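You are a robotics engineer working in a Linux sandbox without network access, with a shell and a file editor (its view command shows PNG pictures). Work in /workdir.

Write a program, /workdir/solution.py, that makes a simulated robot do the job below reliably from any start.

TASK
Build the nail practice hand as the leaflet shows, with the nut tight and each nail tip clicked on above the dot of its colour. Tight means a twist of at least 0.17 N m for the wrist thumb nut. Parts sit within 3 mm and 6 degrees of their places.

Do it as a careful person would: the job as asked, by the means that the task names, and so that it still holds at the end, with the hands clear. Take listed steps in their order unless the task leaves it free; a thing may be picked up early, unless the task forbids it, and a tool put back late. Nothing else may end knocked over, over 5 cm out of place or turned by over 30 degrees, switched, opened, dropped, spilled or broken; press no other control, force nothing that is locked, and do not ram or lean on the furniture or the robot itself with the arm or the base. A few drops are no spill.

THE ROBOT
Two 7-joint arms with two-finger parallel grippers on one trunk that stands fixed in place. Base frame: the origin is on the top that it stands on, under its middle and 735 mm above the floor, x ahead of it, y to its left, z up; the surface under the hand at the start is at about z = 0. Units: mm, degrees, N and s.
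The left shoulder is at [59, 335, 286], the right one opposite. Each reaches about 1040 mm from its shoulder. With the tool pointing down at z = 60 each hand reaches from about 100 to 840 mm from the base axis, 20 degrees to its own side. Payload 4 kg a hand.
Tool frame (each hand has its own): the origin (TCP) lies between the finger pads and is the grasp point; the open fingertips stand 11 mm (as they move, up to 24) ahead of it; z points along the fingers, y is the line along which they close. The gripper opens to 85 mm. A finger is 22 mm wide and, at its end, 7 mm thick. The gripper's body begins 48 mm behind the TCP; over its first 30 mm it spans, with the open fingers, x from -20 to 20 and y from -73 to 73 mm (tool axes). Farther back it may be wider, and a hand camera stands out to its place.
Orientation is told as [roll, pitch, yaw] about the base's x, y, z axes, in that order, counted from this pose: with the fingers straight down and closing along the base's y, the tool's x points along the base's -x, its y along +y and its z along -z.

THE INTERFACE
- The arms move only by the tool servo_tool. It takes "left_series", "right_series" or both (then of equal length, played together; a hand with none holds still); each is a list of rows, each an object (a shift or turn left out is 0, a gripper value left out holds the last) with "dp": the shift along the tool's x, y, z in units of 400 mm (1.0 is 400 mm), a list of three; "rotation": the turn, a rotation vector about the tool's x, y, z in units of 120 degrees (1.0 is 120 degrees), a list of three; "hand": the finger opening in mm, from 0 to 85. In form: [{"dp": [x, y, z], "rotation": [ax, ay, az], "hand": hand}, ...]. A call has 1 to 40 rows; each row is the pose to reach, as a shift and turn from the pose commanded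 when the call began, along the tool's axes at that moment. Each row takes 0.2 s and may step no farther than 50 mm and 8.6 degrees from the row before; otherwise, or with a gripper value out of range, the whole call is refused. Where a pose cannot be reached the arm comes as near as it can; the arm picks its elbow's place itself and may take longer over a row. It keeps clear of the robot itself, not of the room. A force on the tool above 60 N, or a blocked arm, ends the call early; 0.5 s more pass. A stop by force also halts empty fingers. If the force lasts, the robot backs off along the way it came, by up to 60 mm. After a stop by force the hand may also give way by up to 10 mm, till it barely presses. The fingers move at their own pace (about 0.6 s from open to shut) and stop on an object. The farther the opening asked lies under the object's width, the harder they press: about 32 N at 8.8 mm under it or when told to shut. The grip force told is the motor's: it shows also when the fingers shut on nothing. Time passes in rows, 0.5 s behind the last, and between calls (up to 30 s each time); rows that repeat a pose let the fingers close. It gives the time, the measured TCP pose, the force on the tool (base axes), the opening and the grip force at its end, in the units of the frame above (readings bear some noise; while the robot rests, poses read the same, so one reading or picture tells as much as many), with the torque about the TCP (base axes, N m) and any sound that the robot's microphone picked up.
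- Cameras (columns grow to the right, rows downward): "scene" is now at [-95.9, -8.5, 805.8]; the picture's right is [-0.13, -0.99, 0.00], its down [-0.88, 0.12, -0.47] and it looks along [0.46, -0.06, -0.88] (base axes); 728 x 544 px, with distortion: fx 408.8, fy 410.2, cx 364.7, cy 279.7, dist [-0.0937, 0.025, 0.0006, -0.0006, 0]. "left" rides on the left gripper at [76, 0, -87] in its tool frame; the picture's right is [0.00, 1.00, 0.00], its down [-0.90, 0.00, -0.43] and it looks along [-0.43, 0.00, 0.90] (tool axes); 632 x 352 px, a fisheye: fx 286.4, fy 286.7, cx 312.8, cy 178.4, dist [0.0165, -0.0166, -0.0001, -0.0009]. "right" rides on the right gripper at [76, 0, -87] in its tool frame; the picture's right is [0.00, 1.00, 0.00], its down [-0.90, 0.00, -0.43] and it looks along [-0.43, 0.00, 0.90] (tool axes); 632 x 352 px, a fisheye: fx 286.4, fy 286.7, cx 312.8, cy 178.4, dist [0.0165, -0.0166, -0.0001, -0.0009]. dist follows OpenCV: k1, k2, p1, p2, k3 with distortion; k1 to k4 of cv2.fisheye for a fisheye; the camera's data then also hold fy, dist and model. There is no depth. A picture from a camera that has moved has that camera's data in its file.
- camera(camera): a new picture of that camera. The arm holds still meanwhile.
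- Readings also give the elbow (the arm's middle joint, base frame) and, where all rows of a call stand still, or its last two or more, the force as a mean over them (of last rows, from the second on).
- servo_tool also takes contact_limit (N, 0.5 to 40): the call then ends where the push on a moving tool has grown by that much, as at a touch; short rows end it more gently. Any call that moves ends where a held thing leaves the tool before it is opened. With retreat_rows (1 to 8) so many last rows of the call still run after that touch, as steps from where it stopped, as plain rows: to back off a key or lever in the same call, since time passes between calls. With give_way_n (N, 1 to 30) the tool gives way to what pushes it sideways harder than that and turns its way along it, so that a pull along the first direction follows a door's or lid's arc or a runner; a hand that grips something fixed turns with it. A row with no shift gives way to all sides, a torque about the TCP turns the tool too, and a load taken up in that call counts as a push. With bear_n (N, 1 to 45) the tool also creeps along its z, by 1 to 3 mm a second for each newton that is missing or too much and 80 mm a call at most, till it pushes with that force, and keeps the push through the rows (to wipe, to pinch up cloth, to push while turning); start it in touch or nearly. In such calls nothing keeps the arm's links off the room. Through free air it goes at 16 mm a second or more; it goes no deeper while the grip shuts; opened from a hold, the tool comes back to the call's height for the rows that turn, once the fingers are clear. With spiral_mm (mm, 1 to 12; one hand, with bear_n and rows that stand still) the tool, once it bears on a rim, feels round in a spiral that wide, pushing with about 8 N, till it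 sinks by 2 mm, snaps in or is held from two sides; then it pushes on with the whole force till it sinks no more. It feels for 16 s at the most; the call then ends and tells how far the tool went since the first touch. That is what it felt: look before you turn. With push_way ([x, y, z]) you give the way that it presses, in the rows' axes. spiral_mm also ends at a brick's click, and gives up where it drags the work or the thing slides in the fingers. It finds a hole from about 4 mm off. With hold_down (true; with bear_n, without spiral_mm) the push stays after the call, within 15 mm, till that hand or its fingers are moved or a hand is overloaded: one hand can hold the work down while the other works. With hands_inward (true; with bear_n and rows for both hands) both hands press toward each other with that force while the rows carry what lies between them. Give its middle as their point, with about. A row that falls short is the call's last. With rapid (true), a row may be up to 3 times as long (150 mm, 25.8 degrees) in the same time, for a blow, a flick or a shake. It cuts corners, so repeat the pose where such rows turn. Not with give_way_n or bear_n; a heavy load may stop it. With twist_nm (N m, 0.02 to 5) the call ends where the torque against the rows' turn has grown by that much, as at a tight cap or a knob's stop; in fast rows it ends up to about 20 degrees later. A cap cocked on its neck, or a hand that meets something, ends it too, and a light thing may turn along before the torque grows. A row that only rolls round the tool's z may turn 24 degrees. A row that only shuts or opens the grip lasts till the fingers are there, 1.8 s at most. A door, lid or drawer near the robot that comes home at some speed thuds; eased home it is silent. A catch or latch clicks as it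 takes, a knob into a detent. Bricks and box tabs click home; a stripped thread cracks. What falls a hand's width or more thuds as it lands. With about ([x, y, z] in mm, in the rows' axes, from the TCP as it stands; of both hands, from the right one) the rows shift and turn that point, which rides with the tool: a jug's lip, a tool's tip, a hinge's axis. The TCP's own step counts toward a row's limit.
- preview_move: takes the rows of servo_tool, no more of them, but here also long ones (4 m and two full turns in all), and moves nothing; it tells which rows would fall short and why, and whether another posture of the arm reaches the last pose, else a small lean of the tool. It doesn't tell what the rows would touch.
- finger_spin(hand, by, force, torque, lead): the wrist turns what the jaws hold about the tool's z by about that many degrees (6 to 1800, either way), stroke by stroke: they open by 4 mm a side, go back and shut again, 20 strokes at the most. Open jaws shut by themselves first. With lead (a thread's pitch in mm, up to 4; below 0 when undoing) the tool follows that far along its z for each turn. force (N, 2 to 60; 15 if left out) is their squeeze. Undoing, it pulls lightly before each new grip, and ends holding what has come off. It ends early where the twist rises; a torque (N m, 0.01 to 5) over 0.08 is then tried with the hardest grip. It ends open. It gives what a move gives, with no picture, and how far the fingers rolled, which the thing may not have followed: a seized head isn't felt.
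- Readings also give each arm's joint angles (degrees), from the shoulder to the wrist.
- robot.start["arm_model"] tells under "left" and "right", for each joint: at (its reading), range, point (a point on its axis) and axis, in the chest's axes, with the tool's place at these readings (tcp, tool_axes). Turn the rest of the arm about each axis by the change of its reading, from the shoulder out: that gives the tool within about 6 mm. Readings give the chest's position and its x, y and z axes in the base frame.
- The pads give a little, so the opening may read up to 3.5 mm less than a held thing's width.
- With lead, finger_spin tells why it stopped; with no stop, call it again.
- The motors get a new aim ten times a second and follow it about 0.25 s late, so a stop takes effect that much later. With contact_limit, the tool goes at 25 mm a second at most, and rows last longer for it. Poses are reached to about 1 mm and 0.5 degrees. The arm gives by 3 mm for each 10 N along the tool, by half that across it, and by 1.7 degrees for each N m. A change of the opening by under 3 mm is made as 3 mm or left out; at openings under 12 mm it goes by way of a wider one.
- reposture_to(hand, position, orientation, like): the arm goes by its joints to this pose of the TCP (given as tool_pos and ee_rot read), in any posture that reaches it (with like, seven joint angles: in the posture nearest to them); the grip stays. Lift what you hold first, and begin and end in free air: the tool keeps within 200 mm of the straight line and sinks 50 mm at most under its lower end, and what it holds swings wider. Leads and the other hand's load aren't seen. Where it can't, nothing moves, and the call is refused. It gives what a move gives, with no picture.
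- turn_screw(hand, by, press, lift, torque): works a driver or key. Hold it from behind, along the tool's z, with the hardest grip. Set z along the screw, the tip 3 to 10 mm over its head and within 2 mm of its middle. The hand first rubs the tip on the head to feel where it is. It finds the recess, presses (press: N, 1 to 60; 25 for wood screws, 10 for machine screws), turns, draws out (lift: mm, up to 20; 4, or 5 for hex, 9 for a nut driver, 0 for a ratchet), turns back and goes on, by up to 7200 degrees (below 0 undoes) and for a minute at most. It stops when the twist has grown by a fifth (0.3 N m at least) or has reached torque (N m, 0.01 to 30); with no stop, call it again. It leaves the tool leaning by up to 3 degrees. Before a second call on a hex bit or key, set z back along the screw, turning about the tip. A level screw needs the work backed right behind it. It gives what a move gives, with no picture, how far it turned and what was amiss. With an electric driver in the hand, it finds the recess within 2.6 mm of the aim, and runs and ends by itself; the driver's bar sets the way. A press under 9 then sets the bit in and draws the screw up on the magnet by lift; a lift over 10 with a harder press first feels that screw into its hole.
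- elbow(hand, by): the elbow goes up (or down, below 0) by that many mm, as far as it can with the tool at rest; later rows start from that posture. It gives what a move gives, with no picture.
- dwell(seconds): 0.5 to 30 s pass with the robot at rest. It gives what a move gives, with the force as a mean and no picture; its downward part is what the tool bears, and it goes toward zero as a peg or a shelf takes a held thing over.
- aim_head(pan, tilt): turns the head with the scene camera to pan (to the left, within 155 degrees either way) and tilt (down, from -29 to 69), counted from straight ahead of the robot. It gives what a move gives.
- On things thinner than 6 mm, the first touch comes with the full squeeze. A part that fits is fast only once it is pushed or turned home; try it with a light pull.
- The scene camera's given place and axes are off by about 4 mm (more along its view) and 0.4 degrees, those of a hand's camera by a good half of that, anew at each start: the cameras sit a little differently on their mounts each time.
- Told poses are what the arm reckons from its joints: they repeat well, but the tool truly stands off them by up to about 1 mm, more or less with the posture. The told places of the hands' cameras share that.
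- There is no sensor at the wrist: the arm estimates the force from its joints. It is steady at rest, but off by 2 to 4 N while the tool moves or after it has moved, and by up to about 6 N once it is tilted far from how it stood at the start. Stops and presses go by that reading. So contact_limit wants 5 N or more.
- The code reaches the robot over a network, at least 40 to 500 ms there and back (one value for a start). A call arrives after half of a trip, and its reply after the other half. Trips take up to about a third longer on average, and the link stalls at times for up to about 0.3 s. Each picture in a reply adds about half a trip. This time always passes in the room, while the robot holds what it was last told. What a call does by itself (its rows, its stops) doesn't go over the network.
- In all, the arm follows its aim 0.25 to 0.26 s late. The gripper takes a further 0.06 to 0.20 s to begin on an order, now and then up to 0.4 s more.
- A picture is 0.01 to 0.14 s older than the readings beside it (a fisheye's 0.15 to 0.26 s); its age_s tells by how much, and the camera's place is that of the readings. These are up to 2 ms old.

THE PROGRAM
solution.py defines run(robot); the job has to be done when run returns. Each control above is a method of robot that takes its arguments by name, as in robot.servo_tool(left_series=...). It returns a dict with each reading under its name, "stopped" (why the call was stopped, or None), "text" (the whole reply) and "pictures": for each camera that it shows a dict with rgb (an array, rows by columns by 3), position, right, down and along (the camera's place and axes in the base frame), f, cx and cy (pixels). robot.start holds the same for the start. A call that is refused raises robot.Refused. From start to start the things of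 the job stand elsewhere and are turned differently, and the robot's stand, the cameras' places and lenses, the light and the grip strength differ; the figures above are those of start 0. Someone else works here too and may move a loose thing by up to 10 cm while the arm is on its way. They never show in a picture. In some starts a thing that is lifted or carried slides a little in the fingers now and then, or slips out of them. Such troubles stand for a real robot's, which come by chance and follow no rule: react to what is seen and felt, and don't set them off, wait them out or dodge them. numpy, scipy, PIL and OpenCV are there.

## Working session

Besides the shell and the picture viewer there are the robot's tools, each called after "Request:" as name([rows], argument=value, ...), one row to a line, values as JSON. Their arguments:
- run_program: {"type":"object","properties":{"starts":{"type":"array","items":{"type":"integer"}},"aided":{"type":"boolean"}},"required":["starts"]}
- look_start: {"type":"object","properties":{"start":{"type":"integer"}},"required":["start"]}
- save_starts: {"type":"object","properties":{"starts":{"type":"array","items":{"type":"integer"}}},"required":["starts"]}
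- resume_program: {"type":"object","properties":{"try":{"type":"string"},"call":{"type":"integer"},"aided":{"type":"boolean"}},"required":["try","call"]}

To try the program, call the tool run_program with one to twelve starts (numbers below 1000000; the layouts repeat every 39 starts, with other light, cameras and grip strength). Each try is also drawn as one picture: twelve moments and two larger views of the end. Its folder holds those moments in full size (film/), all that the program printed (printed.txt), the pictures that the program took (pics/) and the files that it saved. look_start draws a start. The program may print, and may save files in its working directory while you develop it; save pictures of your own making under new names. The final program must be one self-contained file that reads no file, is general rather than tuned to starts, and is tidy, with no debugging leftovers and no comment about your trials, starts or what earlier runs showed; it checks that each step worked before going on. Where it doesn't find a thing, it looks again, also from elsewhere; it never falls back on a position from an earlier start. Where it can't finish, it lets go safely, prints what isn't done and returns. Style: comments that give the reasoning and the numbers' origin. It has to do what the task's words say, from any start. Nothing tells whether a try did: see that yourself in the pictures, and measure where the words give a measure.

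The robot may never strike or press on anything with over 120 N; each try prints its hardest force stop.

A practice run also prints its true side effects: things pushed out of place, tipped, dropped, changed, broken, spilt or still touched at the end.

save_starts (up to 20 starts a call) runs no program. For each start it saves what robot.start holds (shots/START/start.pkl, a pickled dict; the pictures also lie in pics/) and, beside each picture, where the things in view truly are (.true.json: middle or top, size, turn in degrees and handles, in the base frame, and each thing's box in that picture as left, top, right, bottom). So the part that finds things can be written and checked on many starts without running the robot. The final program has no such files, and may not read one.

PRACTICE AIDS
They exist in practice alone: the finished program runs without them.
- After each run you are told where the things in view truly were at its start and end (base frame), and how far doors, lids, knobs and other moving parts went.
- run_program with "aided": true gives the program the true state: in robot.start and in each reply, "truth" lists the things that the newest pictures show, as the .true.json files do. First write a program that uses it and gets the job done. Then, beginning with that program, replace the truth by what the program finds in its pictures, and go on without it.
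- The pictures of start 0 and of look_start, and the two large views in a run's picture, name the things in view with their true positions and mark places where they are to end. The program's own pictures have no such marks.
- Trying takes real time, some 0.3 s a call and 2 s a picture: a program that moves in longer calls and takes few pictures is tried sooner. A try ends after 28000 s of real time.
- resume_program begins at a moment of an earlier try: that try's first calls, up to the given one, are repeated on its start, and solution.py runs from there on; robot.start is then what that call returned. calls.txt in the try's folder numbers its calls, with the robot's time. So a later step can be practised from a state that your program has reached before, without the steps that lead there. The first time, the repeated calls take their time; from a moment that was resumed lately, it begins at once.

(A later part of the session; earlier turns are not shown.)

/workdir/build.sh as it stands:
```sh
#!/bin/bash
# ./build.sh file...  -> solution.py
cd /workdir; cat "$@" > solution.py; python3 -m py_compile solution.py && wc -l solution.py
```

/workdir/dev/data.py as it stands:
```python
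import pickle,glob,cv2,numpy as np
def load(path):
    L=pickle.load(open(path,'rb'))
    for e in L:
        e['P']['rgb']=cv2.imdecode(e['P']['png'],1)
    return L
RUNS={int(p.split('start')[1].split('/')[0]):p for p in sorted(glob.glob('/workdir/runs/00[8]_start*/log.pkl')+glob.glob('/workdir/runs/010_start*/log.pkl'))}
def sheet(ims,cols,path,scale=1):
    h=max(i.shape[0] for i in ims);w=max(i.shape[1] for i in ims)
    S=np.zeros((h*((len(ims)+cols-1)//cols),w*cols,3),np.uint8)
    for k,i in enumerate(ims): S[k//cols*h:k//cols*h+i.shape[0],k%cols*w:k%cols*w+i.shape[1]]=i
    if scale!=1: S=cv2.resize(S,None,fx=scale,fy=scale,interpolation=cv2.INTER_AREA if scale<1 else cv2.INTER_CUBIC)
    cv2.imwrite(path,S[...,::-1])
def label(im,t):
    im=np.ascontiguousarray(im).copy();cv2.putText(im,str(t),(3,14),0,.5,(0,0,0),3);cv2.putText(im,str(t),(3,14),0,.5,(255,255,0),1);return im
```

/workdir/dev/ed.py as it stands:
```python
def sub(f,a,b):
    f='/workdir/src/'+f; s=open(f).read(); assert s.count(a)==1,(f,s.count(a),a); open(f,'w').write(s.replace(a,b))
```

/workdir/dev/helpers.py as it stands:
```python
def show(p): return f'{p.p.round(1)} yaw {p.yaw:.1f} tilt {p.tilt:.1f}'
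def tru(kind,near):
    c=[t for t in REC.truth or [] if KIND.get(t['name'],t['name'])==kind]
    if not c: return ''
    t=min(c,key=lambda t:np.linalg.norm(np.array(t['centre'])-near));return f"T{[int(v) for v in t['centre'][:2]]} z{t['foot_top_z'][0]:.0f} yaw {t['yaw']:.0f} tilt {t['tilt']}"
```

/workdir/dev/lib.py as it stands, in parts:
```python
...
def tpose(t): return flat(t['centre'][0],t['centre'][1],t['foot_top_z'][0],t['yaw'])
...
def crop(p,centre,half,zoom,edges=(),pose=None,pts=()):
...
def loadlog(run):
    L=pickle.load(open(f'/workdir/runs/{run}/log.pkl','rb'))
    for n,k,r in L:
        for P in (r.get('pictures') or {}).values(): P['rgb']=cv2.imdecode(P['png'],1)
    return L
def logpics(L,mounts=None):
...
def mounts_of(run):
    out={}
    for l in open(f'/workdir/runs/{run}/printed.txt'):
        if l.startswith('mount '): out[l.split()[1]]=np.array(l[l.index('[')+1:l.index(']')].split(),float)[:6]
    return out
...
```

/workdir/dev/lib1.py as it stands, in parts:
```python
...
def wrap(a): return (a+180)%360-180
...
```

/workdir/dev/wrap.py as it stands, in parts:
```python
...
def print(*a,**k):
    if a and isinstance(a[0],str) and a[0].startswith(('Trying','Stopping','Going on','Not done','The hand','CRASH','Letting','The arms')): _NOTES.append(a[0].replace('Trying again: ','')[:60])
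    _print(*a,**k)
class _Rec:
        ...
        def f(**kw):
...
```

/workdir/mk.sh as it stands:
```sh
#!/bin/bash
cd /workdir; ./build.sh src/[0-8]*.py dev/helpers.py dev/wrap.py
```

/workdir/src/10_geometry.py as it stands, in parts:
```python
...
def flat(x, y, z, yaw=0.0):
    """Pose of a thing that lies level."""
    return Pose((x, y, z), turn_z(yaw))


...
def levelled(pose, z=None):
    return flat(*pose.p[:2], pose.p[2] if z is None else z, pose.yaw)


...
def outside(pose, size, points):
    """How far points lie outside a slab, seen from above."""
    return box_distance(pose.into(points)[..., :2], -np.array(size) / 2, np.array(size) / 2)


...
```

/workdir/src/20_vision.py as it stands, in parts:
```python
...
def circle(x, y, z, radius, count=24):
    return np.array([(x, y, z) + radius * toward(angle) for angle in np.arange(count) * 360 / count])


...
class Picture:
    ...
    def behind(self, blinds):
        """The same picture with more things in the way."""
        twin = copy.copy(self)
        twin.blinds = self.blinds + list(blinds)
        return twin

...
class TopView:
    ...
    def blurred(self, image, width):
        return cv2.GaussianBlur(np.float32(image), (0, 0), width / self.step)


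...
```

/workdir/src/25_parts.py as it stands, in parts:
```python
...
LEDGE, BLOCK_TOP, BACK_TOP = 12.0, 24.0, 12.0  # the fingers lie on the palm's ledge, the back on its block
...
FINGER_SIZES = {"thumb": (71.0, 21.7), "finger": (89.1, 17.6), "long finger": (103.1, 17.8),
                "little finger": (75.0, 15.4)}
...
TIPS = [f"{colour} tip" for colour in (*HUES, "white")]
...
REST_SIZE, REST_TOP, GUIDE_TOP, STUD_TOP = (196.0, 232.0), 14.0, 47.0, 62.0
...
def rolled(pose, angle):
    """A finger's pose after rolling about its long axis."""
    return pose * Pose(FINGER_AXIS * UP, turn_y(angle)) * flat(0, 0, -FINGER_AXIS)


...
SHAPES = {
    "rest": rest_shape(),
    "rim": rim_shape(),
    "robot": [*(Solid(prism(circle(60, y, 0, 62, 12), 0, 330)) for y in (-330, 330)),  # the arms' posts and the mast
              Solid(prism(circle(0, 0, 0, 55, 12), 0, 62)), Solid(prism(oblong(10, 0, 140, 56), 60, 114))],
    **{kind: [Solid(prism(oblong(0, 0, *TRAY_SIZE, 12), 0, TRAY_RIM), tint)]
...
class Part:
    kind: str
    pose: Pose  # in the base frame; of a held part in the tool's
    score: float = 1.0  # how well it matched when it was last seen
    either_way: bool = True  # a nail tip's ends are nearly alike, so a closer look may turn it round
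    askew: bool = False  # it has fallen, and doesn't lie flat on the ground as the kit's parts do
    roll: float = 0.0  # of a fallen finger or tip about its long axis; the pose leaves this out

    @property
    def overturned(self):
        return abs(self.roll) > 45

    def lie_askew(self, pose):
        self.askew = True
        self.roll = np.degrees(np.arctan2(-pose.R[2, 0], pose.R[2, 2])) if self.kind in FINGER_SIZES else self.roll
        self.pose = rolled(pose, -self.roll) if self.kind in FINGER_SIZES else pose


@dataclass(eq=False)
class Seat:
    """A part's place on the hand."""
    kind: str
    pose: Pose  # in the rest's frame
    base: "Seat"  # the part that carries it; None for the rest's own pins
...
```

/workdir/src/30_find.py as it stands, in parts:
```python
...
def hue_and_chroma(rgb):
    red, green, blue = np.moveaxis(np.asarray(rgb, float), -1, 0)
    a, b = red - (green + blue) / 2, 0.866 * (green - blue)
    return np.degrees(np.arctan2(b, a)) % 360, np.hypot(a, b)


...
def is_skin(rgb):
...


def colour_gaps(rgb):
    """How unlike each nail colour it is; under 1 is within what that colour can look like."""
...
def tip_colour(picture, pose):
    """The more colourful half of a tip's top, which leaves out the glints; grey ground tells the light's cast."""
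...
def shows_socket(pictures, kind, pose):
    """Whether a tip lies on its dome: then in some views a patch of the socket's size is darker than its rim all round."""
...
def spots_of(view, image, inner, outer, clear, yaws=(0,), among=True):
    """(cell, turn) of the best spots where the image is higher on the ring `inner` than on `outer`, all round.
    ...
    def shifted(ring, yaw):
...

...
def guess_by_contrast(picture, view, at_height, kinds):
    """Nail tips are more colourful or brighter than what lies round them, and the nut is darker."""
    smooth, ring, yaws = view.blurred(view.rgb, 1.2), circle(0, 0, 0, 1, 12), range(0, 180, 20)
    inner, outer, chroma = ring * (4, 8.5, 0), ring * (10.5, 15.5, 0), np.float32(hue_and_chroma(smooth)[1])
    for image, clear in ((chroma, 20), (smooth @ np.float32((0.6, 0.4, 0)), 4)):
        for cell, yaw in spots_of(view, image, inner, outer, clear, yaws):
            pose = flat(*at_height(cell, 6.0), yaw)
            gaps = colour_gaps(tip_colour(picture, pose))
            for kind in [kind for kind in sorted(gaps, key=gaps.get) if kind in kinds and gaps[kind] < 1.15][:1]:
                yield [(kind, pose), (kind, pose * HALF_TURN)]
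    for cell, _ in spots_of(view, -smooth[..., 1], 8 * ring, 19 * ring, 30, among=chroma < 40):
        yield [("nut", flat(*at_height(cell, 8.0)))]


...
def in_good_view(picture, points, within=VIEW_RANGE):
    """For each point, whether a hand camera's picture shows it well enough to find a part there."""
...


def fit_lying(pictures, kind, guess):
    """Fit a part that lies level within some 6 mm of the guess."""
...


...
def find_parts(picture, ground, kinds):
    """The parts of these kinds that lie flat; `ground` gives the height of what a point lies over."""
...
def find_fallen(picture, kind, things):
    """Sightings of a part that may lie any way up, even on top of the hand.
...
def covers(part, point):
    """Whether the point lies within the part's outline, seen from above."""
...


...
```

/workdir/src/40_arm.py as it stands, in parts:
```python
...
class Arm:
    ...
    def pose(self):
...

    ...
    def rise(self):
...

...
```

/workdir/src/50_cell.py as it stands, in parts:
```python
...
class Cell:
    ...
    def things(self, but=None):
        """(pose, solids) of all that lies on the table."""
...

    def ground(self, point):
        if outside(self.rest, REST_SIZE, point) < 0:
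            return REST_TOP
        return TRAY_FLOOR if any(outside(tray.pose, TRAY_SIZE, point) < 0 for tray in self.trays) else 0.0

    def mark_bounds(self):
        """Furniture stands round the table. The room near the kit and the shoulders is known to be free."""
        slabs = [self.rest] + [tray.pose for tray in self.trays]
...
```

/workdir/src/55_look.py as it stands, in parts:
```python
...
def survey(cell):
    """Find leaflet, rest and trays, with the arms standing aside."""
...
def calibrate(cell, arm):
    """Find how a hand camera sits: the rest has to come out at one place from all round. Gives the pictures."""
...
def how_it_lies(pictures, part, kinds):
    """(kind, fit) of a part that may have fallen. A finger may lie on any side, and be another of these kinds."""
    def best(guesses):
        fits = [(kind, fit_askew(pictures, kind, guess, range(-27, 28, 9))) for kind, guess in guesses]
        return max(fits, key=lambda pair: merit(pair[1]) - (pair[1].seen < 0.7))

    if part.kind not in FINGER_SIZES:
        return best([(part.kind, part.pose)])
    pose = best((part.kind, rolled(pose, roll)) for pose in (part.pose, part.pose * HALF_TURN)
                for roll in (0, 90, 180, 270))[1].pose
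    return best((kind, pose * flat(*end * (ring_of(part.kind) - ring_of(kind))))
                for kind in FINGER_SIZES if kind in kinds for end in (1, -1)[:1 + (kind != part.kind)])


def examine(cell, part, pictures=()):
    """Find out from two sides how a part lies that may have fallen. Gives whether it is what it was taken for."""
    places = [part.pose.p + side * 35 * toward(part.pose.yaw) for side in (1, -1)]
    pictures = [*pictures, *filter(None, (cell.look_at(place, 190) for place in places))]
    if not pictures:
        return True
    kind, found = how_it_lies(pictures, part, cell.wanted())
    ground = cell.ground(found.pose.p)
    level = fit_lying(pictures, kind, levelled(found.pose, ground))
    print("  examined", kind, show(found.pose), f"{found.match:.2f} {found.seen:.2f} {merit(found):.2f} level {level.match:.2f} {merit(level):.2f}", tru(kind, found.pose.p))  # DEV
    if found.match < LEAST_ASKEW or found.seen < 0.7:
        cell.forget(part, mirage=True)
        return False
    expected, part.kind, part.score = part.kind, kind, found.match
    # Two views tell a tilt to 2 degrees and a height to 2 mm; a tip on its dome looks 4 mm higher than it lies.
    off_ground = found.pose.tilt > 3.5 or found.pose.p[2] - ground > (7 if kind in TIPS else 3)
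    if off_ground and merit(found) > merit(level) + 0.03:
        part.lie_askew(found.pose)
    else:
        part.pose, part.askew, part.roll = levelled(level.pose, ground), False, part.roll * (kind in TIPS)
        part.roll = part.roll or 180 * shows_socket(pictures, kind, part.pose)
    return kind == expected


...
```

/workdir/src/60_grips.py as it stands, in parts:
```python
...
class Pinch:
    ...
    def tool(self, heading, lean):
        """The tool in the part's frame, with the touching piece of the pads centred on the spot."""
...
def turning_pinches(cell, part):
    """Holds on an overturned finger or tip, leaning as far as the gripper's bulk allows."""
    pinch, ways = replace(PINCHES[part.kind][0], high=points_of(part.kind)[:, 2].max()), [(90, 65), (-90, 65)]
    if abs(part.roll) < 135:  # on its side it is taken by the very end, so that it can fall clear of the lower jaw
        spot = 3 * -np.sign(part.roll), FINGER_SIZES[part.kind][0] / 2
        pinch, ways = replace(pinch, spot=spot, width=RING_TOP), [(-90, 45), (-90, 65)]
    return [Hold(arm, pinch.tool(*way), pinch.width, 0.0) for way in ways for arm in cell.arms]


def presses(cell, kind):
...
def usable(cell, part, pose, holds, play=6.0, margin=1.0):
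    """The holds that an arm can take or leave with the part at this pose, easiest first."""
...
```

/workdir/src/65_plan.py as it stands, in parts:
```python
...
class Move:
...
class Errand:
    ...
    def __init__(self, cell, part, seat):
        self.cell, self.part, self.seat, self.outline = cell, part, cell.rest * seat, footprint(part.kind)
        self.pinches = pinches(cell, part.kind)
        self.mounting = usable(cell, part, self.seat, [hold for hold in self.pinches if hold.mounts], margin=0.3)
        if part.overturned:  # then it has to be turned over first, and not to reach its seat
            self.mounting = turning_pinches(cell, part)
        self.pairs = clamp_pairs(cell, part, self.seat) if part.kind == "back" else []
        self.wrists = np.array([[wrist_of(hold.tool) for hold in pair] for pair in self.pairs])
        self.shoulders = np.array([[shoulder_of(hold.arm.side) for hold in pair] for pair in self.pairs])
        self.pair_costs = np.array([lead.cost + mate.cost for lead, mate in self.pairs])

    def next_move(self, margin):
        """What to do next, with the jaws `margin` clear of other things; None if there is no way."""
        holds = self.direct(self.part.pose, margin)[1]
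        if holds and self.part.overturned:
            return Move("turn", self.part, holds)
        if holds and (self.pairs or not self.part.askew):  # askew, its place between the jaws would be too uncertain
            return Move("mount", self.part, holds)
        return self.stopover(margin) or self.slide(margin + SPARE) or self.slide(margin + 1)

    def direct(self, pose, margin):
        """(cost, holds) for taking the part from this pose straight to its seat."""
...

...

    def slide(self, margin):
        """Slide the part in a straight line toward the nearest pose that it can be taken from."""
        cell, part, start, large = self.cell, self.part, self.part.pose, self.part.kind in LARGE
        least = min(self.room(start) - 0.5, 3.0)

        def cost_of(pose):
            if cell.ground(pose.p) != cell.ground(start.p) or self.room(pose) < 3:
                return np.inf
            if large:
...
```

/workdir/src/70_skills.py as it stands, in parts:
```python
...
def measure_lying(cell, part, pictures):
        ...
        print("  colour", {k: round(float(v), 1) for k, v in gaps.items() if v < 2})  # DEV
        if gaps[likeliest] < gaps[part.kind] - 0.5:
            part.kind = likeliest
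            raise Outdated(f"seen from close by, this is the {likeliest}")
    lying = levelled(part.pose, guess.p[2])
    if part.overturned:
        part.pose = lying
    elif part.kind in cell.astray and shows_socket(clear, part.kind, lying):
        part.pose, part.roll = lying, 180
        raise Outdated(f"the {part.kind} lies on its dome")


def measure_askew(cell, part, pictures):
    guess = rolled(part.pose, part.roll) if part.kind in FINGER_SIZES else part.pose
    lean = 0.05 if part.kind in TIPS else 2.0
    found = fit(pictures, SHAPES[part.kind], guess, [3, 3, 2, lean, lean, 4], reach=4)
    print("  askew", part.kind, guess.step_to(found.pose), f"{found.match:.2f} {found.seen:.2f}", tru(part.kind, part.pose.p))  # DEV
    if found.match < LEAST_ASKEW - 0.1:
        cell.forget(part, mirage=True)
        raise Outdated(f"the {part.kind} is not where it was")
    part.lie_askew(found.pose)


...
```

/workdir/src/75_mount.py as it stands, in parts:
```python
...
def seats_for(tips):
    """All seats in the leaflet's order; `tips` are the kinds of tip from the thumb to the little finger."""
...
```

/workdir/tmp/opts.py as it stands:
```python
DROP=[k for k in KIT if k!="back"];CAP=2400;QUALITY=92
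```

```bash
cd /workdir && cat > dev/_a.py <<'E'
from ed import sub
sub('25_parts.py','''    """A finger's pose after rolling about its long axis."""''','''    """A finger's or tip's pose after rolling about a line along it."""''')
sub('25_parts.py','''the pose leaves this out

    @property
    def overturned(self):
        return abs(self.roll) > 45

    def lie_askew(self, pose):
        self.askew = True
        self.roll = np.degrees(np.arctan2(-pose.R[2, 0], pose.R[2, 2])) if self.kind in FINGER_SIZES else self.roll
        self.pose = rolled(pose, -self.roll) if self.kind in FINGER_SIZES else pose
''','''the pose leaves this out
    on_dome: bool = False  # a tip that lies upside down, which doesn't change its outline

    @property
    def overturned(self):
        return self.on_dome or abs(self.roll) > 45

    @property
    def on_side(self):
        return 45 < abs(self.roll) < 135

    def lie_askew(self, pose):
        self.askew, self.roll = True, 0.0
        if self.kind in (*FINGER_SIZES, *TIPS):
            self.roll = np.degrees(np.arctan2(-pose.R[2, 0], pose.R[2, 2]))
        self.pose = rolled(pose, -self.roll)
''')
sub('55_look.py','''    if part.kind not in FINGER_SIZES:
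        return best([(part.kind, part.pose)])
''','''    if part.kind not in FINGER_SIZES:  # rolling shifts a tip's middle by half its thickness
        sides = [rolled(part.pose * flat(4 * side, 0, 0), 90 * side) for side in (1, -1) if part.kind in TIPS]
        return best((part.kind, pose) for pose in (part.pose, *sides))
''')
sub('55_look.py','''    """(kind, fit) of a part that may have fallen. A finger may lie on any side, and be another of these kinds."""''','''    """(kind, fit) of a part that may have fallen. A finger may turn out to be another of these kinds."""''')
sub('55_look.py','''        part.pose, part.askew, part.roll = levelled(level.pose, ground), False, part.roll * (kind in TIPS)
        part.roll = part.roll or 180 * shows_socket(pictures, kind, part.pose)
''','''        part.pose, part.askew, part.roll = levelled(level.pose, ground), False, 0.0
        part.on_dome |= shows_socket(pictures, kind, part.pose)
''')
sub('60_grips.py','''    if abs(part.roll) < 135:  # on its side it is taken by the very end, so that it can fall clear of the lower jaw''','''    if part.on_side and part.kind in FINGER_SIZES:  # taken by the very end, it can fall clear of the lower jaw''')
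sub('70_skills.py','''    if part.overturned:
        part.pose = lying''','''    if part.on_dome:
        part.pose = lying''')
sub('70_skills.py','''part.pose, part.roll = lying, 180''','''part.pose, part.on_dome = lying, True''')
sub('70_skills.py','''    guess = rolled(part.pose, part.roll) if part.kind in FINGER_SIZES else part.pose
    lean = 0.05 if part.kind in TIPS else 2.0
''','''    guess, lean = rolled(part.pose, part.roll), 0.05 if part.kind in TIPS else 2.0
''')
sub('70_skills.py','''rolled(part.pose, part.roll)
    way''','''rolled(part.pose, 180 if part.on_dome else part.roll)
    way''')
sub('65_plan.py','''        holds = self.direct(self.part.pose, margin)[1]
''','''        if self.part.on_side and self.part.kind in TIPS:
            return self.topple(margin)
        holds = self.direct(self.part.pose, margin)[1]
''')
sub('65_plan.py','''    def slide(self, margin):''','''    def topple(self, margin):
        """A tip that stands on its side falls onto its underside when the shut jaws pass across its upper third."""
        cell, part, side = self.cell, self.part, np.sign(self.part.roll)
        holds = [replace(hold, tool=hold.tool.shifted((18 * side, 0, 5))) for hold in presses(cell, part.kind)]
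        goal = part.pose * flat(-26 * side, 0, 0)
        holds = usable(cell, part, goal, usable(cell, part, part.pose, holds, 0, margin), 0, margin)
        return Move("slide", part, holds[:1], goal) if holds else None

    def slide(self, margin):''')
sub('50_cell.py','''    def ground(self, point):
        if outside(self.rest, REST_SIZE, point) < 0:
''','''    def ground(self, point):
        """The height of what lies under a point."""
        for back in (self.rest * seat.pose for seat in self.built if seat.kind == "back"):
            if covers(Part("back", back), point):
                return back.p[2] + BACK_TOP
        if outside(self.rest, REST_SIZE, point) < 0:
''')
sub('30_find.py','''    """Nail tips are more colourful or brighter than what lies round them, and the nut is darker."""
    smooth, ring, yaws = view.blurred(view.rgb, 1.2), circle(0, 0, 0, 1, 12), range(0, 180, 20)
    inner, outer, chroma = ring * (4, 8.5, 0), ring * (10.5, 15.5, 0), np.float32(hue_and_chroma(smooth)[1])
    for image, clear in ((chroma, 20), (smooth @ np.float32((0.6, 0.4, 0)), 4)):
        for cell, yaw in spots_of(view, image, inner, outer, clear, yaws):
''','''    """Nail tips are more colourful, brighter or less like skin than what lies round them, and the nut is darker."""
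    smooth, ring, yaws = view.blurred(view.rgb, 1.2), circle(0, 0, 0, 1, 12), range(0, 180, 20)
    inner, outer, (hue, chroma) = ring * (4, 8.5, 0), ring * (10.5, 15.5, 0), hue_and_chroma(smooth)
    unlike_skin = np.where(chroma > 20, np.minimum(np.abs(wrap(hue - 30)), 60), 60)
    on_skin = view.blurred(is_skin(smooth), 12) > 0.35
    for image, clear, among in ((chroma, 20, True), (smooth @ (0.6, 0.4, 0), 4, True), (unlike_skin, 12, on_skin)):
        for cell, yaw in spots_of(view, np.float32(image), inner, outer, clear, yaws, among):
''')
E
cd dev && python3 _a.py && python3 undef.py; cat > _b.py <<'E'
from lib import *
import sys,time
run='032_start48'
L=loadlog(run);M=mounts_of(run)
P=[p for p in logpics(L,M) if p[0]>1052 and p[1]!='scene'][:14]
for i,cam,p,truth,read in P:
    T=[t for t in truth or [] if t['name']=='pink nail tip']
    R=[t for t in truth or [] if t['name']=='practice hand rest']
    if not T or not R: continue
    cell=Cell.__new__(Cell);cell.rest=levelled(tpose(R[0]),0);cell.trays=[];cell.built=seats_for(TIPS)[:8];cell.loose=[]
    pp=p.behind([(cell.rest, SHAPES["rest"][1:])]+[(cell.rest * seat.pose, SHAPES[seat.kind]) for seat in cell.built])
    t=time.time();F=find_parts(pp,cell.ground,TIPS)
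    print(i,T[0]['centre'],bool(in_good_view(pp,np.array([T[0]['centre']],float))[0]),[(f.kind,f.pose.p.round().tolist(),round(float(f.score),2)) for f in F if outside(cell.rest,REST_SIZE,f.pose.p)<0],round(time.time()-t,1))
E
export OMP_NUM_THREADS=1; python3 _b.py
```

```text
undefined set()
unused {'CAP', 'tpose', 'QUALITY'} set()
1059 [368.0, 166.0, 54.0] True [] 2.4
1062 [368.0, 166.0, 54.0] False [] 2.2
1065 [368.0, 166.0, 54.0] True [] 2.1
1068 [368.0, 166.0, 54.0] True [] 2.5
1071 [368.0, 166.0, 54.0] True [] 1.4
1074 [368.0, 166.0, 54.0] True [] 1.4
1077 [368.0, 166.0, 54.0] True [] 1.4
1080 [368.0, 166.0, 54.0] False [] 1.7
1083 [368.0, 166.0, 54.0] False [] 1.9
1094 [368.0, 166.0, 54.0] True [] 1.3
1103 [368.0, 166.0, 54.0] True [] 1.3
1106 [368.0, 166.0, 54.0] False [] 1.8
1109 [368.0, 166.0, 54.0] False [] 1.5
1113 [368.0, 166.0, 54.0] False [] 1.6
```

```bash
cd /workdir/dev && cat > _b.py <<'E'
from lib import *
import sys,time
run='032_start48'
L=loadlog(run);M=mounts_of(run)
P=[p for p in logpics(L,M) if p[0] in (1059,1065,1068,1071,1074,1094)]
ims=[]
for i,cam,p,truth,read in P:
    T=[t for t in truth or [] if t['name']=='pink nail tip'][0]
    pose=tpose(T); f=fit_lying([p],'pink tip',pose)
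    print(i,T['yaw'],T.get('tilt'),pose.p,round(f.match,2),f.pose.p.round(1),tip_colour(p,pose).round(),round(colour_gaps(tip_colour(p,pose))['pink tip'],2),round(np.linalg.norm(p.camera.p-pose.p)))
    ims.append(crop(p,T['centre'],50,250))
cv2.imwrite('/workdir/tmp/s.png',np.hstack(ims[:5])[...,::-1])
E
python3 _b.py
```

```text
1059 -120.0 0 [368. 166.  50.] 0.95 [368.7 166.2  50. ] [228. 158. 170.] 0.87 195
1065 -120.0 0 [368. 166.  50.] 0.96 [368.2 166.3  50. ] [238. 165. 177.] 0.88 212
1068 -120.0 0 [368. 166.  50.] 0.86 [367.9 165.2  50. ] [244. 169. 181.] 0.89 227
1071 -120.0 0 [368. 166.  50.] 0.96 [368.8 166.2  50. ] [227. 157. 169.] 0.85 247
1074 -120.0 0 [368. 166.  50.] 0.97 [368.  166.3  50.3] [239. 161. 175.] 0.85 143
1094 -120.0 0 [368. 166.  50.] 0.73 [368.4 165.   49.9] [253. 187. 200.] 0.8 183
```

View /workdir/tmp/s.png

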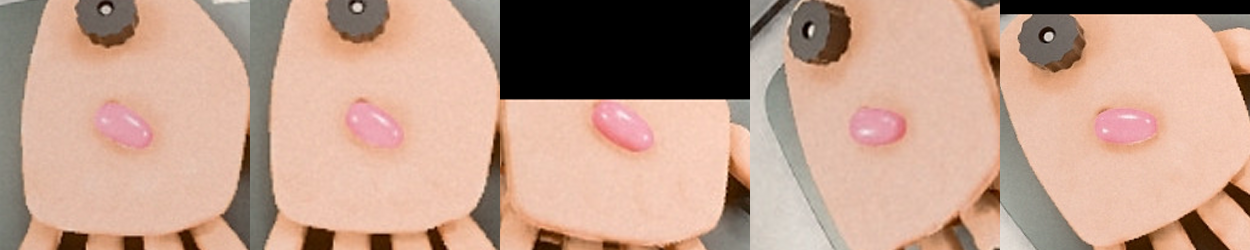

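```bash
cd /workdir/dev && cat > _b.py <<'E'
from lib import *
import sys,time
run='032_start48'
L=loadlog(run);M=mounts_of(run)
P=[p for p in logpics(L,M) if p[0] in (1059,1065,1071,1074,1094)]
for i,cam,p,truth,read in P:
    R=[t for t in truth or [] if t['name']=='practice hand rest']
    cell=Cell.__new__(Cell);cell.rest=levelled(tpose(R[0]),0);cell.trays=[];cell.built=seats_for(TIPS)[:8];cell.loose=[]
    t=time.time();F=find_fallen(p,'pink tip',cell.things())
    print(i,[(f.pose.p.round().tolist(),round(float(f.score),2)) for f in F],round(time.time()-t,1))
E
python3 _b.py; cat resume.py | head -40; for r in 50:235 56:263 63:244 46:275 46:858 48:1052; do s=${r%:*}; echo "== $r"; grep -E "^mount " runs/032_start$s/printed.txt ../runs/032_start$s/printed.txt 2>/dev/null | cut -d: -f2 | cut -c1-70; grep -E "^DROP" ../runs/032_start$s/printed.txt | grep " ${r#*:} "; done
```

```text
1059 [([369.0, 166.0, 50.0], 0.8)] 1.7
1065 [([369.0, 166.0, 43.0], 0.77)] 1.4
1071 [([369.0, 166.0, 50.0], 0.71), ([391.0, 153.0, 17.0], 0.53)] 1.2
1074 [([368.0, 166.0, 52.0], 0.79), ([675.0, 112.0, -1.0], 0.63), ([643.0, 121.0, 15.0], 0.57)] 1.3
1094 [([413.0, 116.0, -2.0], 0.46)] 1.0


def prepare(cell):
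    for arm in cell.arms:
        arm.line(arm.pose.raised(max(PARK_HEIGHT - arm.pose.p[2], 0))) if arm.pose.p[2] > 200 else arm.line(arm.pose.raised(100))
    cell.seats = seats_for(["red tip", "white tip", "pink tip", "purple tip", "teal tip"])
    cell.built = [s for s in cell.seats if s.kind not in TODO and s.kind not in SKIP]
    for s in cell.built: s.fast = s.kind not in UNFAST
    cell.stock_taken = True
    survey(cell)
    for arm, m in zip(cell.arms, MOUNTS): arm.mount = np.array(m, float)
    cell.check_rest([cell.look_at(cell.rest.p + REST_TOP * UP, 230)])
    cell.seats = [s for s in cell.seats if s.kind not in SKIP]
    cell.astray = set(globals().get('ASTRAY', []))
    cell.last_seen = {k: np.array(v, float) for k, v in globals().get('LAST', {}).items()}
    cell.stock_taken = globals().get('STOCK', True)
== 50:235
mount left 4 [ 1.   0.4 -2.9 -0.1  0.1 -0.1  1.2 -0.6  0.1]
mount right 4 [-2.   2.5  7.1  0.1 -0.  -0.   2.7 -3.3 -0. ]
DROP finger 235 [255.5 188.   94.9]
== 56:263
mount left 4 [ 1.2 -1.2 -1.  -0.   0.1  0.   2.   0.4  0. ]
mount right 4 [ 1.3 -1.4 -2.8  0.3  0.1  0.  -0.9  3.6 -0.1]
DROP finger 263 [489.3 121.2  96.9]
== 63:244
mount left 4 [-0.7  0.   3.8  0.   0.1  0.  -0.5 -0.5  0.1]
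mount right 4 [-0.7  0.8  1.1  0.  -0.  -0.  -0.1 -1.4 -0.1]
DROP finger 244 [496.3  64.1  95.2]
== 46:275
mount left 4 [ 0.  -0.3  0.8 -0.  -0.1 -0.1 -0.8  0.3  0.1]
mount right 4 [-1.7  0.8 -6.4  0.   0.2 -0.1 -1.2 -0.6  0.1]
DROP finger 275 [328.9  54.2  94.1]
== 46:858
mount left 4 [ 0.  -0.3  0.8 -0.  -0.1 -0.1 -0.8  0.3  0.1]
mount right 4 [-1.7  0.8 -6.4  0.   0.2 -0.1 -1.2 -0.6  0.1]
DROP red tip 858 [310.3 -66.4  81.2]
== 48:1052
mount left 4 [ 0.7  0.5  2.1 -0.1 -0.1 -0.  -0.2 -1.4 -0. ]
mount right 4 [-2.2 -0.5 -3.3  0.   0.1  0.  -2.  -1.   0. ]
DROP pink tip 1052 [367.3 194.9  93.3]
```

```bash
cd /workdir && cat mkr.sh; cat > dev/resume2.py <<'E'


# ---- dev: resume just after a drop; what is built is read from the truth ----
_KIND={'palm piece':'palm','hand back piece':'back','wrist thumb nut':'nut','practice thumb':'thumb','practice finger':'finger','practice long finger':'long finger','practice little finger':'little finger',**{c+' nail tip':c+' tip' for c in('red','pink','purple','teal','white')}}
def prepare(cell):
    low = min(cell.arms, key=lambda arm: arm.pose.p[2]).pose.p
    for arm in cell.arms:
        arm.rise()
    survey(cell)
    T = cell.robot.camera(camera='scene')['truth']
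    rest = next(flat(*t['centre'][:2], 0, t['yaw']) for t in T if t['name'] == 'practice hand rest')
    seats = seats_for(["red tip", "white tip", "pink tip", "purple tip", "teal tip"])
    cell.built = [s for s in seats if any(_KIND.get(t['name']) == s.kind and np.linalg.norm(np.array(t['centre'][:2]) - (rest * s.pose).p[:2]) < 5
                  and abs(t['foot_top_z'][0] - s.pose.p[2]) < 3 for t in T)]
    for s in cell.built: s.fast = True
    todo = [s for s in seats if s not in cell.built]
    print('built', [s.kind for s in cell.built])
    for arm in cell.arms: calibrate(cell, arm)
    cell.seats = todo[:COUNT]
    cell.astray, cell.last_seen = {todo[0].kind}, {todo[0].kind: low}
E
cat > mkr2.sh <<'E'
#!/bin/bash
echo "COUNT=${1:-1}" > tmp/opts.py; ./build.sh src/[0-8]*.py dev/helpers.py dev/resume2.py tmp/opts.py dev/wrap.py
E
chmod +x mkr2.sh; ./mkr2.sh 2
```

```text
#!/bin/bash
# ./mkr.sh 'TODO=[..];UNFAST=[];SKIP=[]'
cd /workdir; echo "$1" > tmp/opts.py; ./build.sh src/[0-8]*.py dev/helpers.py dev/resume.py tmp/opts.py dev/wrap.py
2761 solution.py
```

Request:
resume_program(try="032_start50", call=235, aided=true)

```text
start 50: the program ran to its end; ended at 1085 s after 256 calls; force stops 0; side effects: none; picture: runs/033_start50/film.png
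truly, at the start (base frame, mm): practice hand rest middle [313.0, 227.0, 31.0], turned -92.0 degrees; palm piece middle [379.0, 445.0, 16.0], turned -80.0 degrees; practice thumb middle [497.0, -113.0, 12.0], turned 3.0 degrees; practice finger middle [471.0, 188.0, 8.0], turned 1.0 degrees; practice long finger middle [400.0, -79.0, 12.0], turned 85.0 degrees; practice finger middle [398.0, -169.0, 12.0], turned 86.0 degrees; practice little finger middle [412.0, -43.0, 12.0], turned -90.0 degrees; hand back piece middle [357.0, 574.0, 10.0], turned -80.0 degrees; red nail tip middle [323.0, -43.0, 8.0], turned -90.0 degrees; white nail tip middle [316.0, -171.0, 8.0], turned 99.0 degrees; pink nail tip middle [230.0, 29.0, 4.0], turned -71.0 degrees; purple nail tip middle [286.0, -50.0, 8.0], turned -29.0 degrees; teal nail tip middle [323.0, -141.0, 8.0], turned -90.0 degrees; wrist thumb nut middle [272.0, 373.0, 11.0], turned 162.0 degrees; finger parts tray middle [393.0, -92.0, 5.0], turned -90.0 degrees; practice hand leaflet middle [654.0, 145.0, 133.0], turned -89.0 degrees
truly, at the end (base frame, mm): practice hand rest middle [314.0, 227.0, 31.0], turned -92.0 degrees; palm piece middle [361.0, 237.0, 26.0], turned -93.0 degrees; practice thumb middle [343.0, 177.0, 34.0], turned -36.0 degrees; practice finger middle [281.0, 201.0, 34.0], turned -71.0 degrees; practice long finger middle [400.0, -79.0, 12.0], turned 85.0 degrees; practice finger middle [398.0, -169.0, 12.0], turned 86.0 degrees; practice little finger middle [298.0, 291.0, 34.0], turned -118.0 degrees; hand back piece middle [357.0, 574.0, 10.0], turned -80.0 degrees; red nail tip middle [323.0, -43.0, 8.0], turned -90.0 degrees; white nail tip middle [316.0, -171.0, 8.0], turned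 99.0 degrees; pink nail tip middle [230.0, 29.0, 4.0], turned -71.0 degrees; purple nail tip middle [286.0, -50.0, 8.0], turned -29.0 degrees; teal nail tip middle [323.0, -141.0, 8.0], turned -90.0 degrees; wrist thumb nut middle [272.0, 373.0, 11.0], turned 162.0 degrees; palm parts tray middle [336.0, 506.0, 5.0], turned -80.0 degrees
truly, parts that move: card reader cancel key slides from 0 (shut) to 2 (open) mm: -0 at the start, -0 to -0 on the way, -0 at the end; card reader enter key slides from 0 (shut) to 2 (open) mm: -0 at the start, -0 to -0 on the way, -0 at the end
                                                                                                                                                                                                                                                                                                                                                                                                                                                                                                                                                                                                                                                                                                                                                                                                                                                                                                                                                                                                                                                                                                                                                                                                                                                                                                                                                                                                                                                                                                                                                                                                                                                                                                                                                                                                                                                                                   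                                                                                                                                                                                                                                                                                                                                                                                                                                                                                                                                                                                                                 .
The hand is built, its nut tight and all tips clicked on.
calls 257 real 777 cpu 157 t 1084.6
```

```bash
cd /workdir && grep -E "^(built|--|Try|Plan|Stop|Not|The)" runs/033_start50/printed.txt | cut -c1-140; ./mkr2.sh 1
```

```text
built ['palm', 'little finger']
-- slide finger [('right', [-3.0, -0.0])] [275.6 141.2  13.3] yaw -2.8 tilt 3.5 90
-- turn finger [('right', [87.0, 69.0])] None 116
-- mount finger [('right', [-180.0, 0.0])] None 178
-- slide thumb [('left', [4.0, 0.0])] [ 479.3 -114.2    3.9] yaw 3.9 tilt 0.0 202
-- mount thumb [('right', [93.0, 10.0])] None 225
The hand is built, its nut tight and all tips clicked on.
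The hand is built, its nut tight and all tips clicked on.
2761 solution.py
```

Request:
resume_program(try="032_start56", call=263, aided=true)

```text
start 56: the program ran to its end; ended at 1232 s after 176 calls; force stops 0; side effects: none; picture: runs/034_start56/film.png
truly, at the start (base frame, mm): practice hand rest middle [541.0, 38.0, 31.0], turned -177.0 degrees; palm piece middle [786.0, 18.0, 16.0], turned 156.0 degrees; practice thumb middle [223.0, -50.0, 12.0], turned 178.0 degrees; practice finger middle [491.0, -145.0, 8.0], turned 88.0 degrees; practice long finger middle [271.0, -68.0, 12.0], turned 178.0 degrees; practice finger middle [173.0, -57.0, 12.0], turned 178.0 degrees; practice little finger middle [321.0, -56.0, 12.0], turned 178.0 degrees; hand back piece middle [902.0, -60.0, 10.0], turned 119.0 degrees; red nail tip middle [301.0, 62.0, 8.0], turned 161.0 degrees; white nail tip middle [369.0, 29.0, 8.0], turned -172.0 degrees; pink nail tip middle [100.0, 35.0, 4.0], turned 35.0 degrees; purple nail tip middle [339.0, 70.0, 8.0], turned 83.0 degrees; teal nail tip middle [244.0, 35.0, 8.0], turned -11.0 degrees; wrist thumb nut middle [911.0, 76.0, 11.0], turned 51.0 degrees; practice hand leaflet middle [538.0, -306.0, 133.0], turned -176.0 degrees; finger parts tray middle [272.0, -35.0, 5.0], turned 178.0 degrees
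truly, at the end (base frame, mm): practice hand rest middle [541.0, 38.0, 31.0], turned -177.0 degrees; palm piece middle [554.0, -8.0, 26.0], turned -177.0 degrees; practice thumb middle [223.0, -50.0, 12.0], turned 178.0 degrees; practice finger middle [512.0, 69.0, 34.0], turned -156.0 degrees; practice long finger middle [271.0, -68.0, 12.0], turned 178.0 degrees; practice finger middle [173.0, -57.0, 12.0], turned 178.0 degrees; practice little finger middle [602.0, 60.0, 34.0], turned 157.0 degrees; hand back piece middle [902.0, -60.0, 10.0], turned 119.0 degrees; red nail tip middle [301.0, 62.0, 8.0], turned 161.0 degrees; white nail tip middle [369.0, 29.0, 8.0], turned -172.0 degrees; pink nail tip middle [100.0, 35.0, 4.0], turned 35.0 degrees; purple nail tip middle [339.0, 70.0, 8.0], turned 83.0 degrees; teal nail tip middle [244.0, 35.0, 8.0], turned -11.0 degrees; wrist thumb nut middle [911.0, 76.0, 11.0], turned 51.0 degrees; day cream jar middle [370.0, -590.0, 217.0], turned -180.0 degrees; payment card middle [490.0, -550.0, 185.0], turned 90.0 degrees
truly, parts that move: card reader enter key slides from 0 (shut) to 2 (open) mm: -0 at the start, -0 to -0 on the way, -0 at the end; card reader cancel key slides from 0 (shut) to 2 (open) mm: -0 at the start, -0 to -0 on the way, -0 at the end; card reader five key slides from 0 (shut) to 2 (open) mm: -0 at the start, -0 to -0 on the way, -0 at the end
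                                                                                                                                                                                                                                                                                                                                                                                                                                                                                                                                                                                                                                                                                                                                                                                                                                                                                                                                                                                                                                                                                                                                                                                                                                                                                                                                                                                                                                                                                                                                                                                                                                                                                                                                                                                                                                                                                                                                                                                                                                                                                                                                                                                                                                                                                                                                                                                                                                                                                                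    .
The hand is built, its nut tight and all tips clicked on.
calls 177 real 892 cpu 312 t 1232.3
```

Request:
resume_program(try="032_start46", call=858, aided=true)

```text
start 46: the program ran to its end; ended at 2146 s after 155 calls; force stops 0; side effects: none; picture: runs/035_start46/film.png
truly, at the start (base frame, mm): practice hand rest middle [303.0, 214.0, 31.0], turned -91.0 degrees; palm piece middle [365.0, 436.0, 16.0], turned -100.0 degrees; practice thumb middle [402.0, -134.0, 12.0], turned -90.0 degrees; practice finger middle [411.0, 13.0, 12.0], turned -90.0 degrees; practice long finger middle [474.0, -95.0, 12.0], turned -4.0 degrees; practice finger middle [411.0, -183.0, 12.0], turned -90.0 degrees; practice little finger middle [426.0, -64.0, 12.0], turned 174.0 degrees; hand back piece middle [387.0, 564.0, 10.0], turned -100.0 degrees; red nail tip middle [303.0, -258.0, 4.0], turned 177.0 degrees; white nail tip middle [208.0, 37.0, 4.0], turned -106.0 degrees; pink nail tip middle [315.0, 13.0, 8.0], turned -90.0 degrees; purple nail tip middle [321.0, -148.0, 8.0], turned -54.0 degrees; teal nail tip middle [255.0, -222.0, 4.0], turned -100.0 degrees; wrist thumb nut middle [273.0, 559.0, 11.0], turned -126.0 degrees; practice hand leaflet middle [645.0, 123.0, 133.0], turned -90.0 degrees; finger parts tray middle [385.0, -85.0, 5.0], turned -90.0 degrees
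truly, at the end (base frame, mm): practice hand rest middle [303.0, 214.0, 31.0], turned -91.0 degrees; palm piece middle [349.0, 224.0, 26.0], turned -91.0 degrees; practice thumb middle [333.0, 165.0, 34.0], turned -35.0 degrees; practice finger middle [268.0, 249.0, 34.0], turned -100.0 degrees; practice long finger middle [258.0, 217.0, 34.0], turned -85.0 degrees; practice finger middle [270.0, 186.0, 34.0], turned -69.0 degrees; practice little finger middle [286.0, 278.0, 34.0], turned -118.0 degrees; hand back piece middle [350.0, 224.0, 44.0], turned -91.0 degrees; red nail tip middle [317.0, 142.0, 41.0], turned -35.0 degrees; white nail tip middle [208.0, 37.0, 4.0], turned -106.0 degrees; pink nail tip middle [315.0, 13.0, 8.0], turned -90.0 degrees; purple nail tip middle [321.0, -148.0, 8.0], turned -54.0 degrees; teal nail tip middle [255.0, -222.0, 4.0], turned -100.0 degrees; wrist thumb nut middle [383.0, 229.0, 57.0], turned 134.0 degrees; palm parts tray middle [345.0, 508.0, 5.0], turned -100.0 degrees
truly, parts that move: card reader enter key slides from 0 (shut) to 2 (open) mm: -0 at the start, -0 to -0 on the way, -0 at the end
                                                                                                                                                                                                                                                                                                                                                                                                                                                                                                                                                                                                                                                                                                                                                                                                                                                                                                                                                                                                                                                                                                                                                                                                                                                                        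                                                                                                                                                                                                                                                                                                                                                                                                                                                                                                                                                                                                                                                                                                                                                                                                                                                                                                                                                                                                                                                                                                                                                                                                                             .
The hand is built, its nut tight and all tips clicked on.
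calls 156 real 360 cpu 56 t 2145.5
```

```bash
cd /workdir; for r in 034_start56 035_start46; do echo $r; grep -E "^(built|--|Try|Plan|Stop|Not|  examined)" runs/$r/printed.txt | cut -c1-150; done; ls runs | tail -3
```

```text
034_start56
built ['palm', 'little finger']
  examined finger [502.4  73.7  23.6] yaw -176.0 tilt 11.7 0.90 0.91 0.57 level 0.59 0.07 T[503, 73] z14 yaw -176 tilt 12
  examined finger [502.6  73.8  24.3] yaw -175.9 tilt 12.2 0.90 1.00 0.53 level 0.56 0.03 T[503, 73] z14 yaw -176 tilt 12
-- carry finger [('right', [94.0, 32.0])] [362.5 -21.6   4. ] yaw -152.2 tilt 0.0 112
  examined finger [362.6 -21.1   3.5] yaw -152.1 tilt 1.0 0.94 1.00 0.62 level 0.94 0.62 T[363, -20] z4 yaw -152 tilt 0
  examined finger [173.6 -58.1   4.3] yaw 177.8 tilt 1.4 0.94 1.00 0.62 level 0.94 0.60 T[173, -57] z4 yaw 178 tilt 0
-- mount finger [('left', [-62.0, 0.0])] None 146
035_start46
built ['palm', 'little finger', 'finger', 'thumb', 'finger', 'long finger', 'back', 'nut']
  examined red tip [312.9 -16.5  12.5] yaw 133.7 tilt 90.0 0.93 1.00 0.57 level 0.49 -0.10 T[316, -20] z2 yaw 44 tilt 90
  examined red tip [312.6 -17.2  13.1] yaw -46.7 tilt 90.0 0.93 1.00 0.58 level 0.46 -0.14 T[316, -20] z2 yaw 44 tilt 90
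-- slide red tip [('left', [-47.0, -0.0])] [300.3  -4.1   5.1] yaw -46.7 tilt 0.0 98
  examined red tip [308.7 -12.    3.9] yaw -40.5 tilt 0.0 0.98 1.00 0.76 level 0.98 0.76 T[309, -13] z4 yaw -40 tilt 0
-- mount red tip [('left', [49.0, -10.0])] None 123
033_start50
034_start56
035_start46
```

```bash
cd /workdir && ./mk.sh && cat dev/wrap.py | head -70
```

```text
2740 solution.py


# ---- dev wrapper: records every call ----
import pickle as _pk, time as _tm, traceback as _tb
KIND={'palm piece':'palm','hand back piece':'back','wrist thumb nut':'nut','practice thumb':'thumb','practice finger':'finger','practice long finger':'long finger','practice little finger':'little finger',**{c+' nail tip':c+' tip' for c in('red','pink','purple','teal','white')}}
def tpose(t): return flat(t['centre'][0],t['centre'][1],t['foot_top_z'][0],t['yaw'])
_NOTES=[];_print=print
def print(*a,**k):
    if a and isinstance(a[0],str) and a[0].startswith(('Trying','Stopping','Going on','Not done','The hand','CRASH','Letting','The arms')): _NOTES.append(a[0].replace('Trying again: ','')[:60])
    _print(*a,**k)
class _Rec:
    def __init__(s,robot):
        s.r=robot;s.start=robot.start;s.Refused=robot.Refused;s.log=[];s.truth=robot.start.get('truth');s.keep('start',{},robot.start)
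    def keep(s,name,kw,r):
        r=dict(r)
        if r.get('pictures'): r['pictures']={c:{**{k:v for k,v in P.items() if k!='rgb'},'png':cv2.imencode('.jpg',P['rgb'],[cv2.IMWRITE_JPEG_QUALITY,globals().get('QUALITY',98),cv2.IMWRITE_JPEG_SAMPLING_FACTOR,cv2.IMWRITE_JPEG_SAMPLING_FACTOR_444])[1]} for c,P in r['pictures'].items()}
        if r.get('truth'): s.truth=r['truth']
        s.log.append((name,kw,r))
    def __getattr__(s,name):
        def f(**kw):
            if len(s.log)>globals().get('CAP',1300): raise KeyboardInterrupt("dev cap")
            try: r=getattr(s.r,name)(**kw)
            except s.Refused as e:
                s.log.append((name,kw,{'refused':str(e)}));print('REFUSED',name,e);raise
            s.keep(name,kw,r)
            extra=[l for l in r['text'].split('\n') if not l.startswith(('t:','left_','right_','chest','head pan','truth','left joints allow','right joints allow')) and 'stops so far' not in l and 'hardest press' not in l]
            if extra and name!='camera': print(f'  [{len(s.log)-1}]',name,' / '.join(extra)[:400])
            return r
        return f
_run=run
def run(robot):
    global REC
    REC=rec=_Rec(robot);t0=_tm.time();np.set_printoptions(precision=1,suppress=True,linewidth=160)
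    try: _run(rec)
    except BaseException: print(_tb.format_exc()[-600:])
    finally:
        print('.'+' '*2600+'.');print(' | '.join(_NOTES)[-500:])
        print('calls',len(rec.log),'real',round(_tm.time()-t0),'cpu',round(_tm.process_time()),'t',[r['t'] for _,_,r in rec.log if 't' in r][-1]);_pk.dump(rec.log,open('log.pkl','wb'))
```

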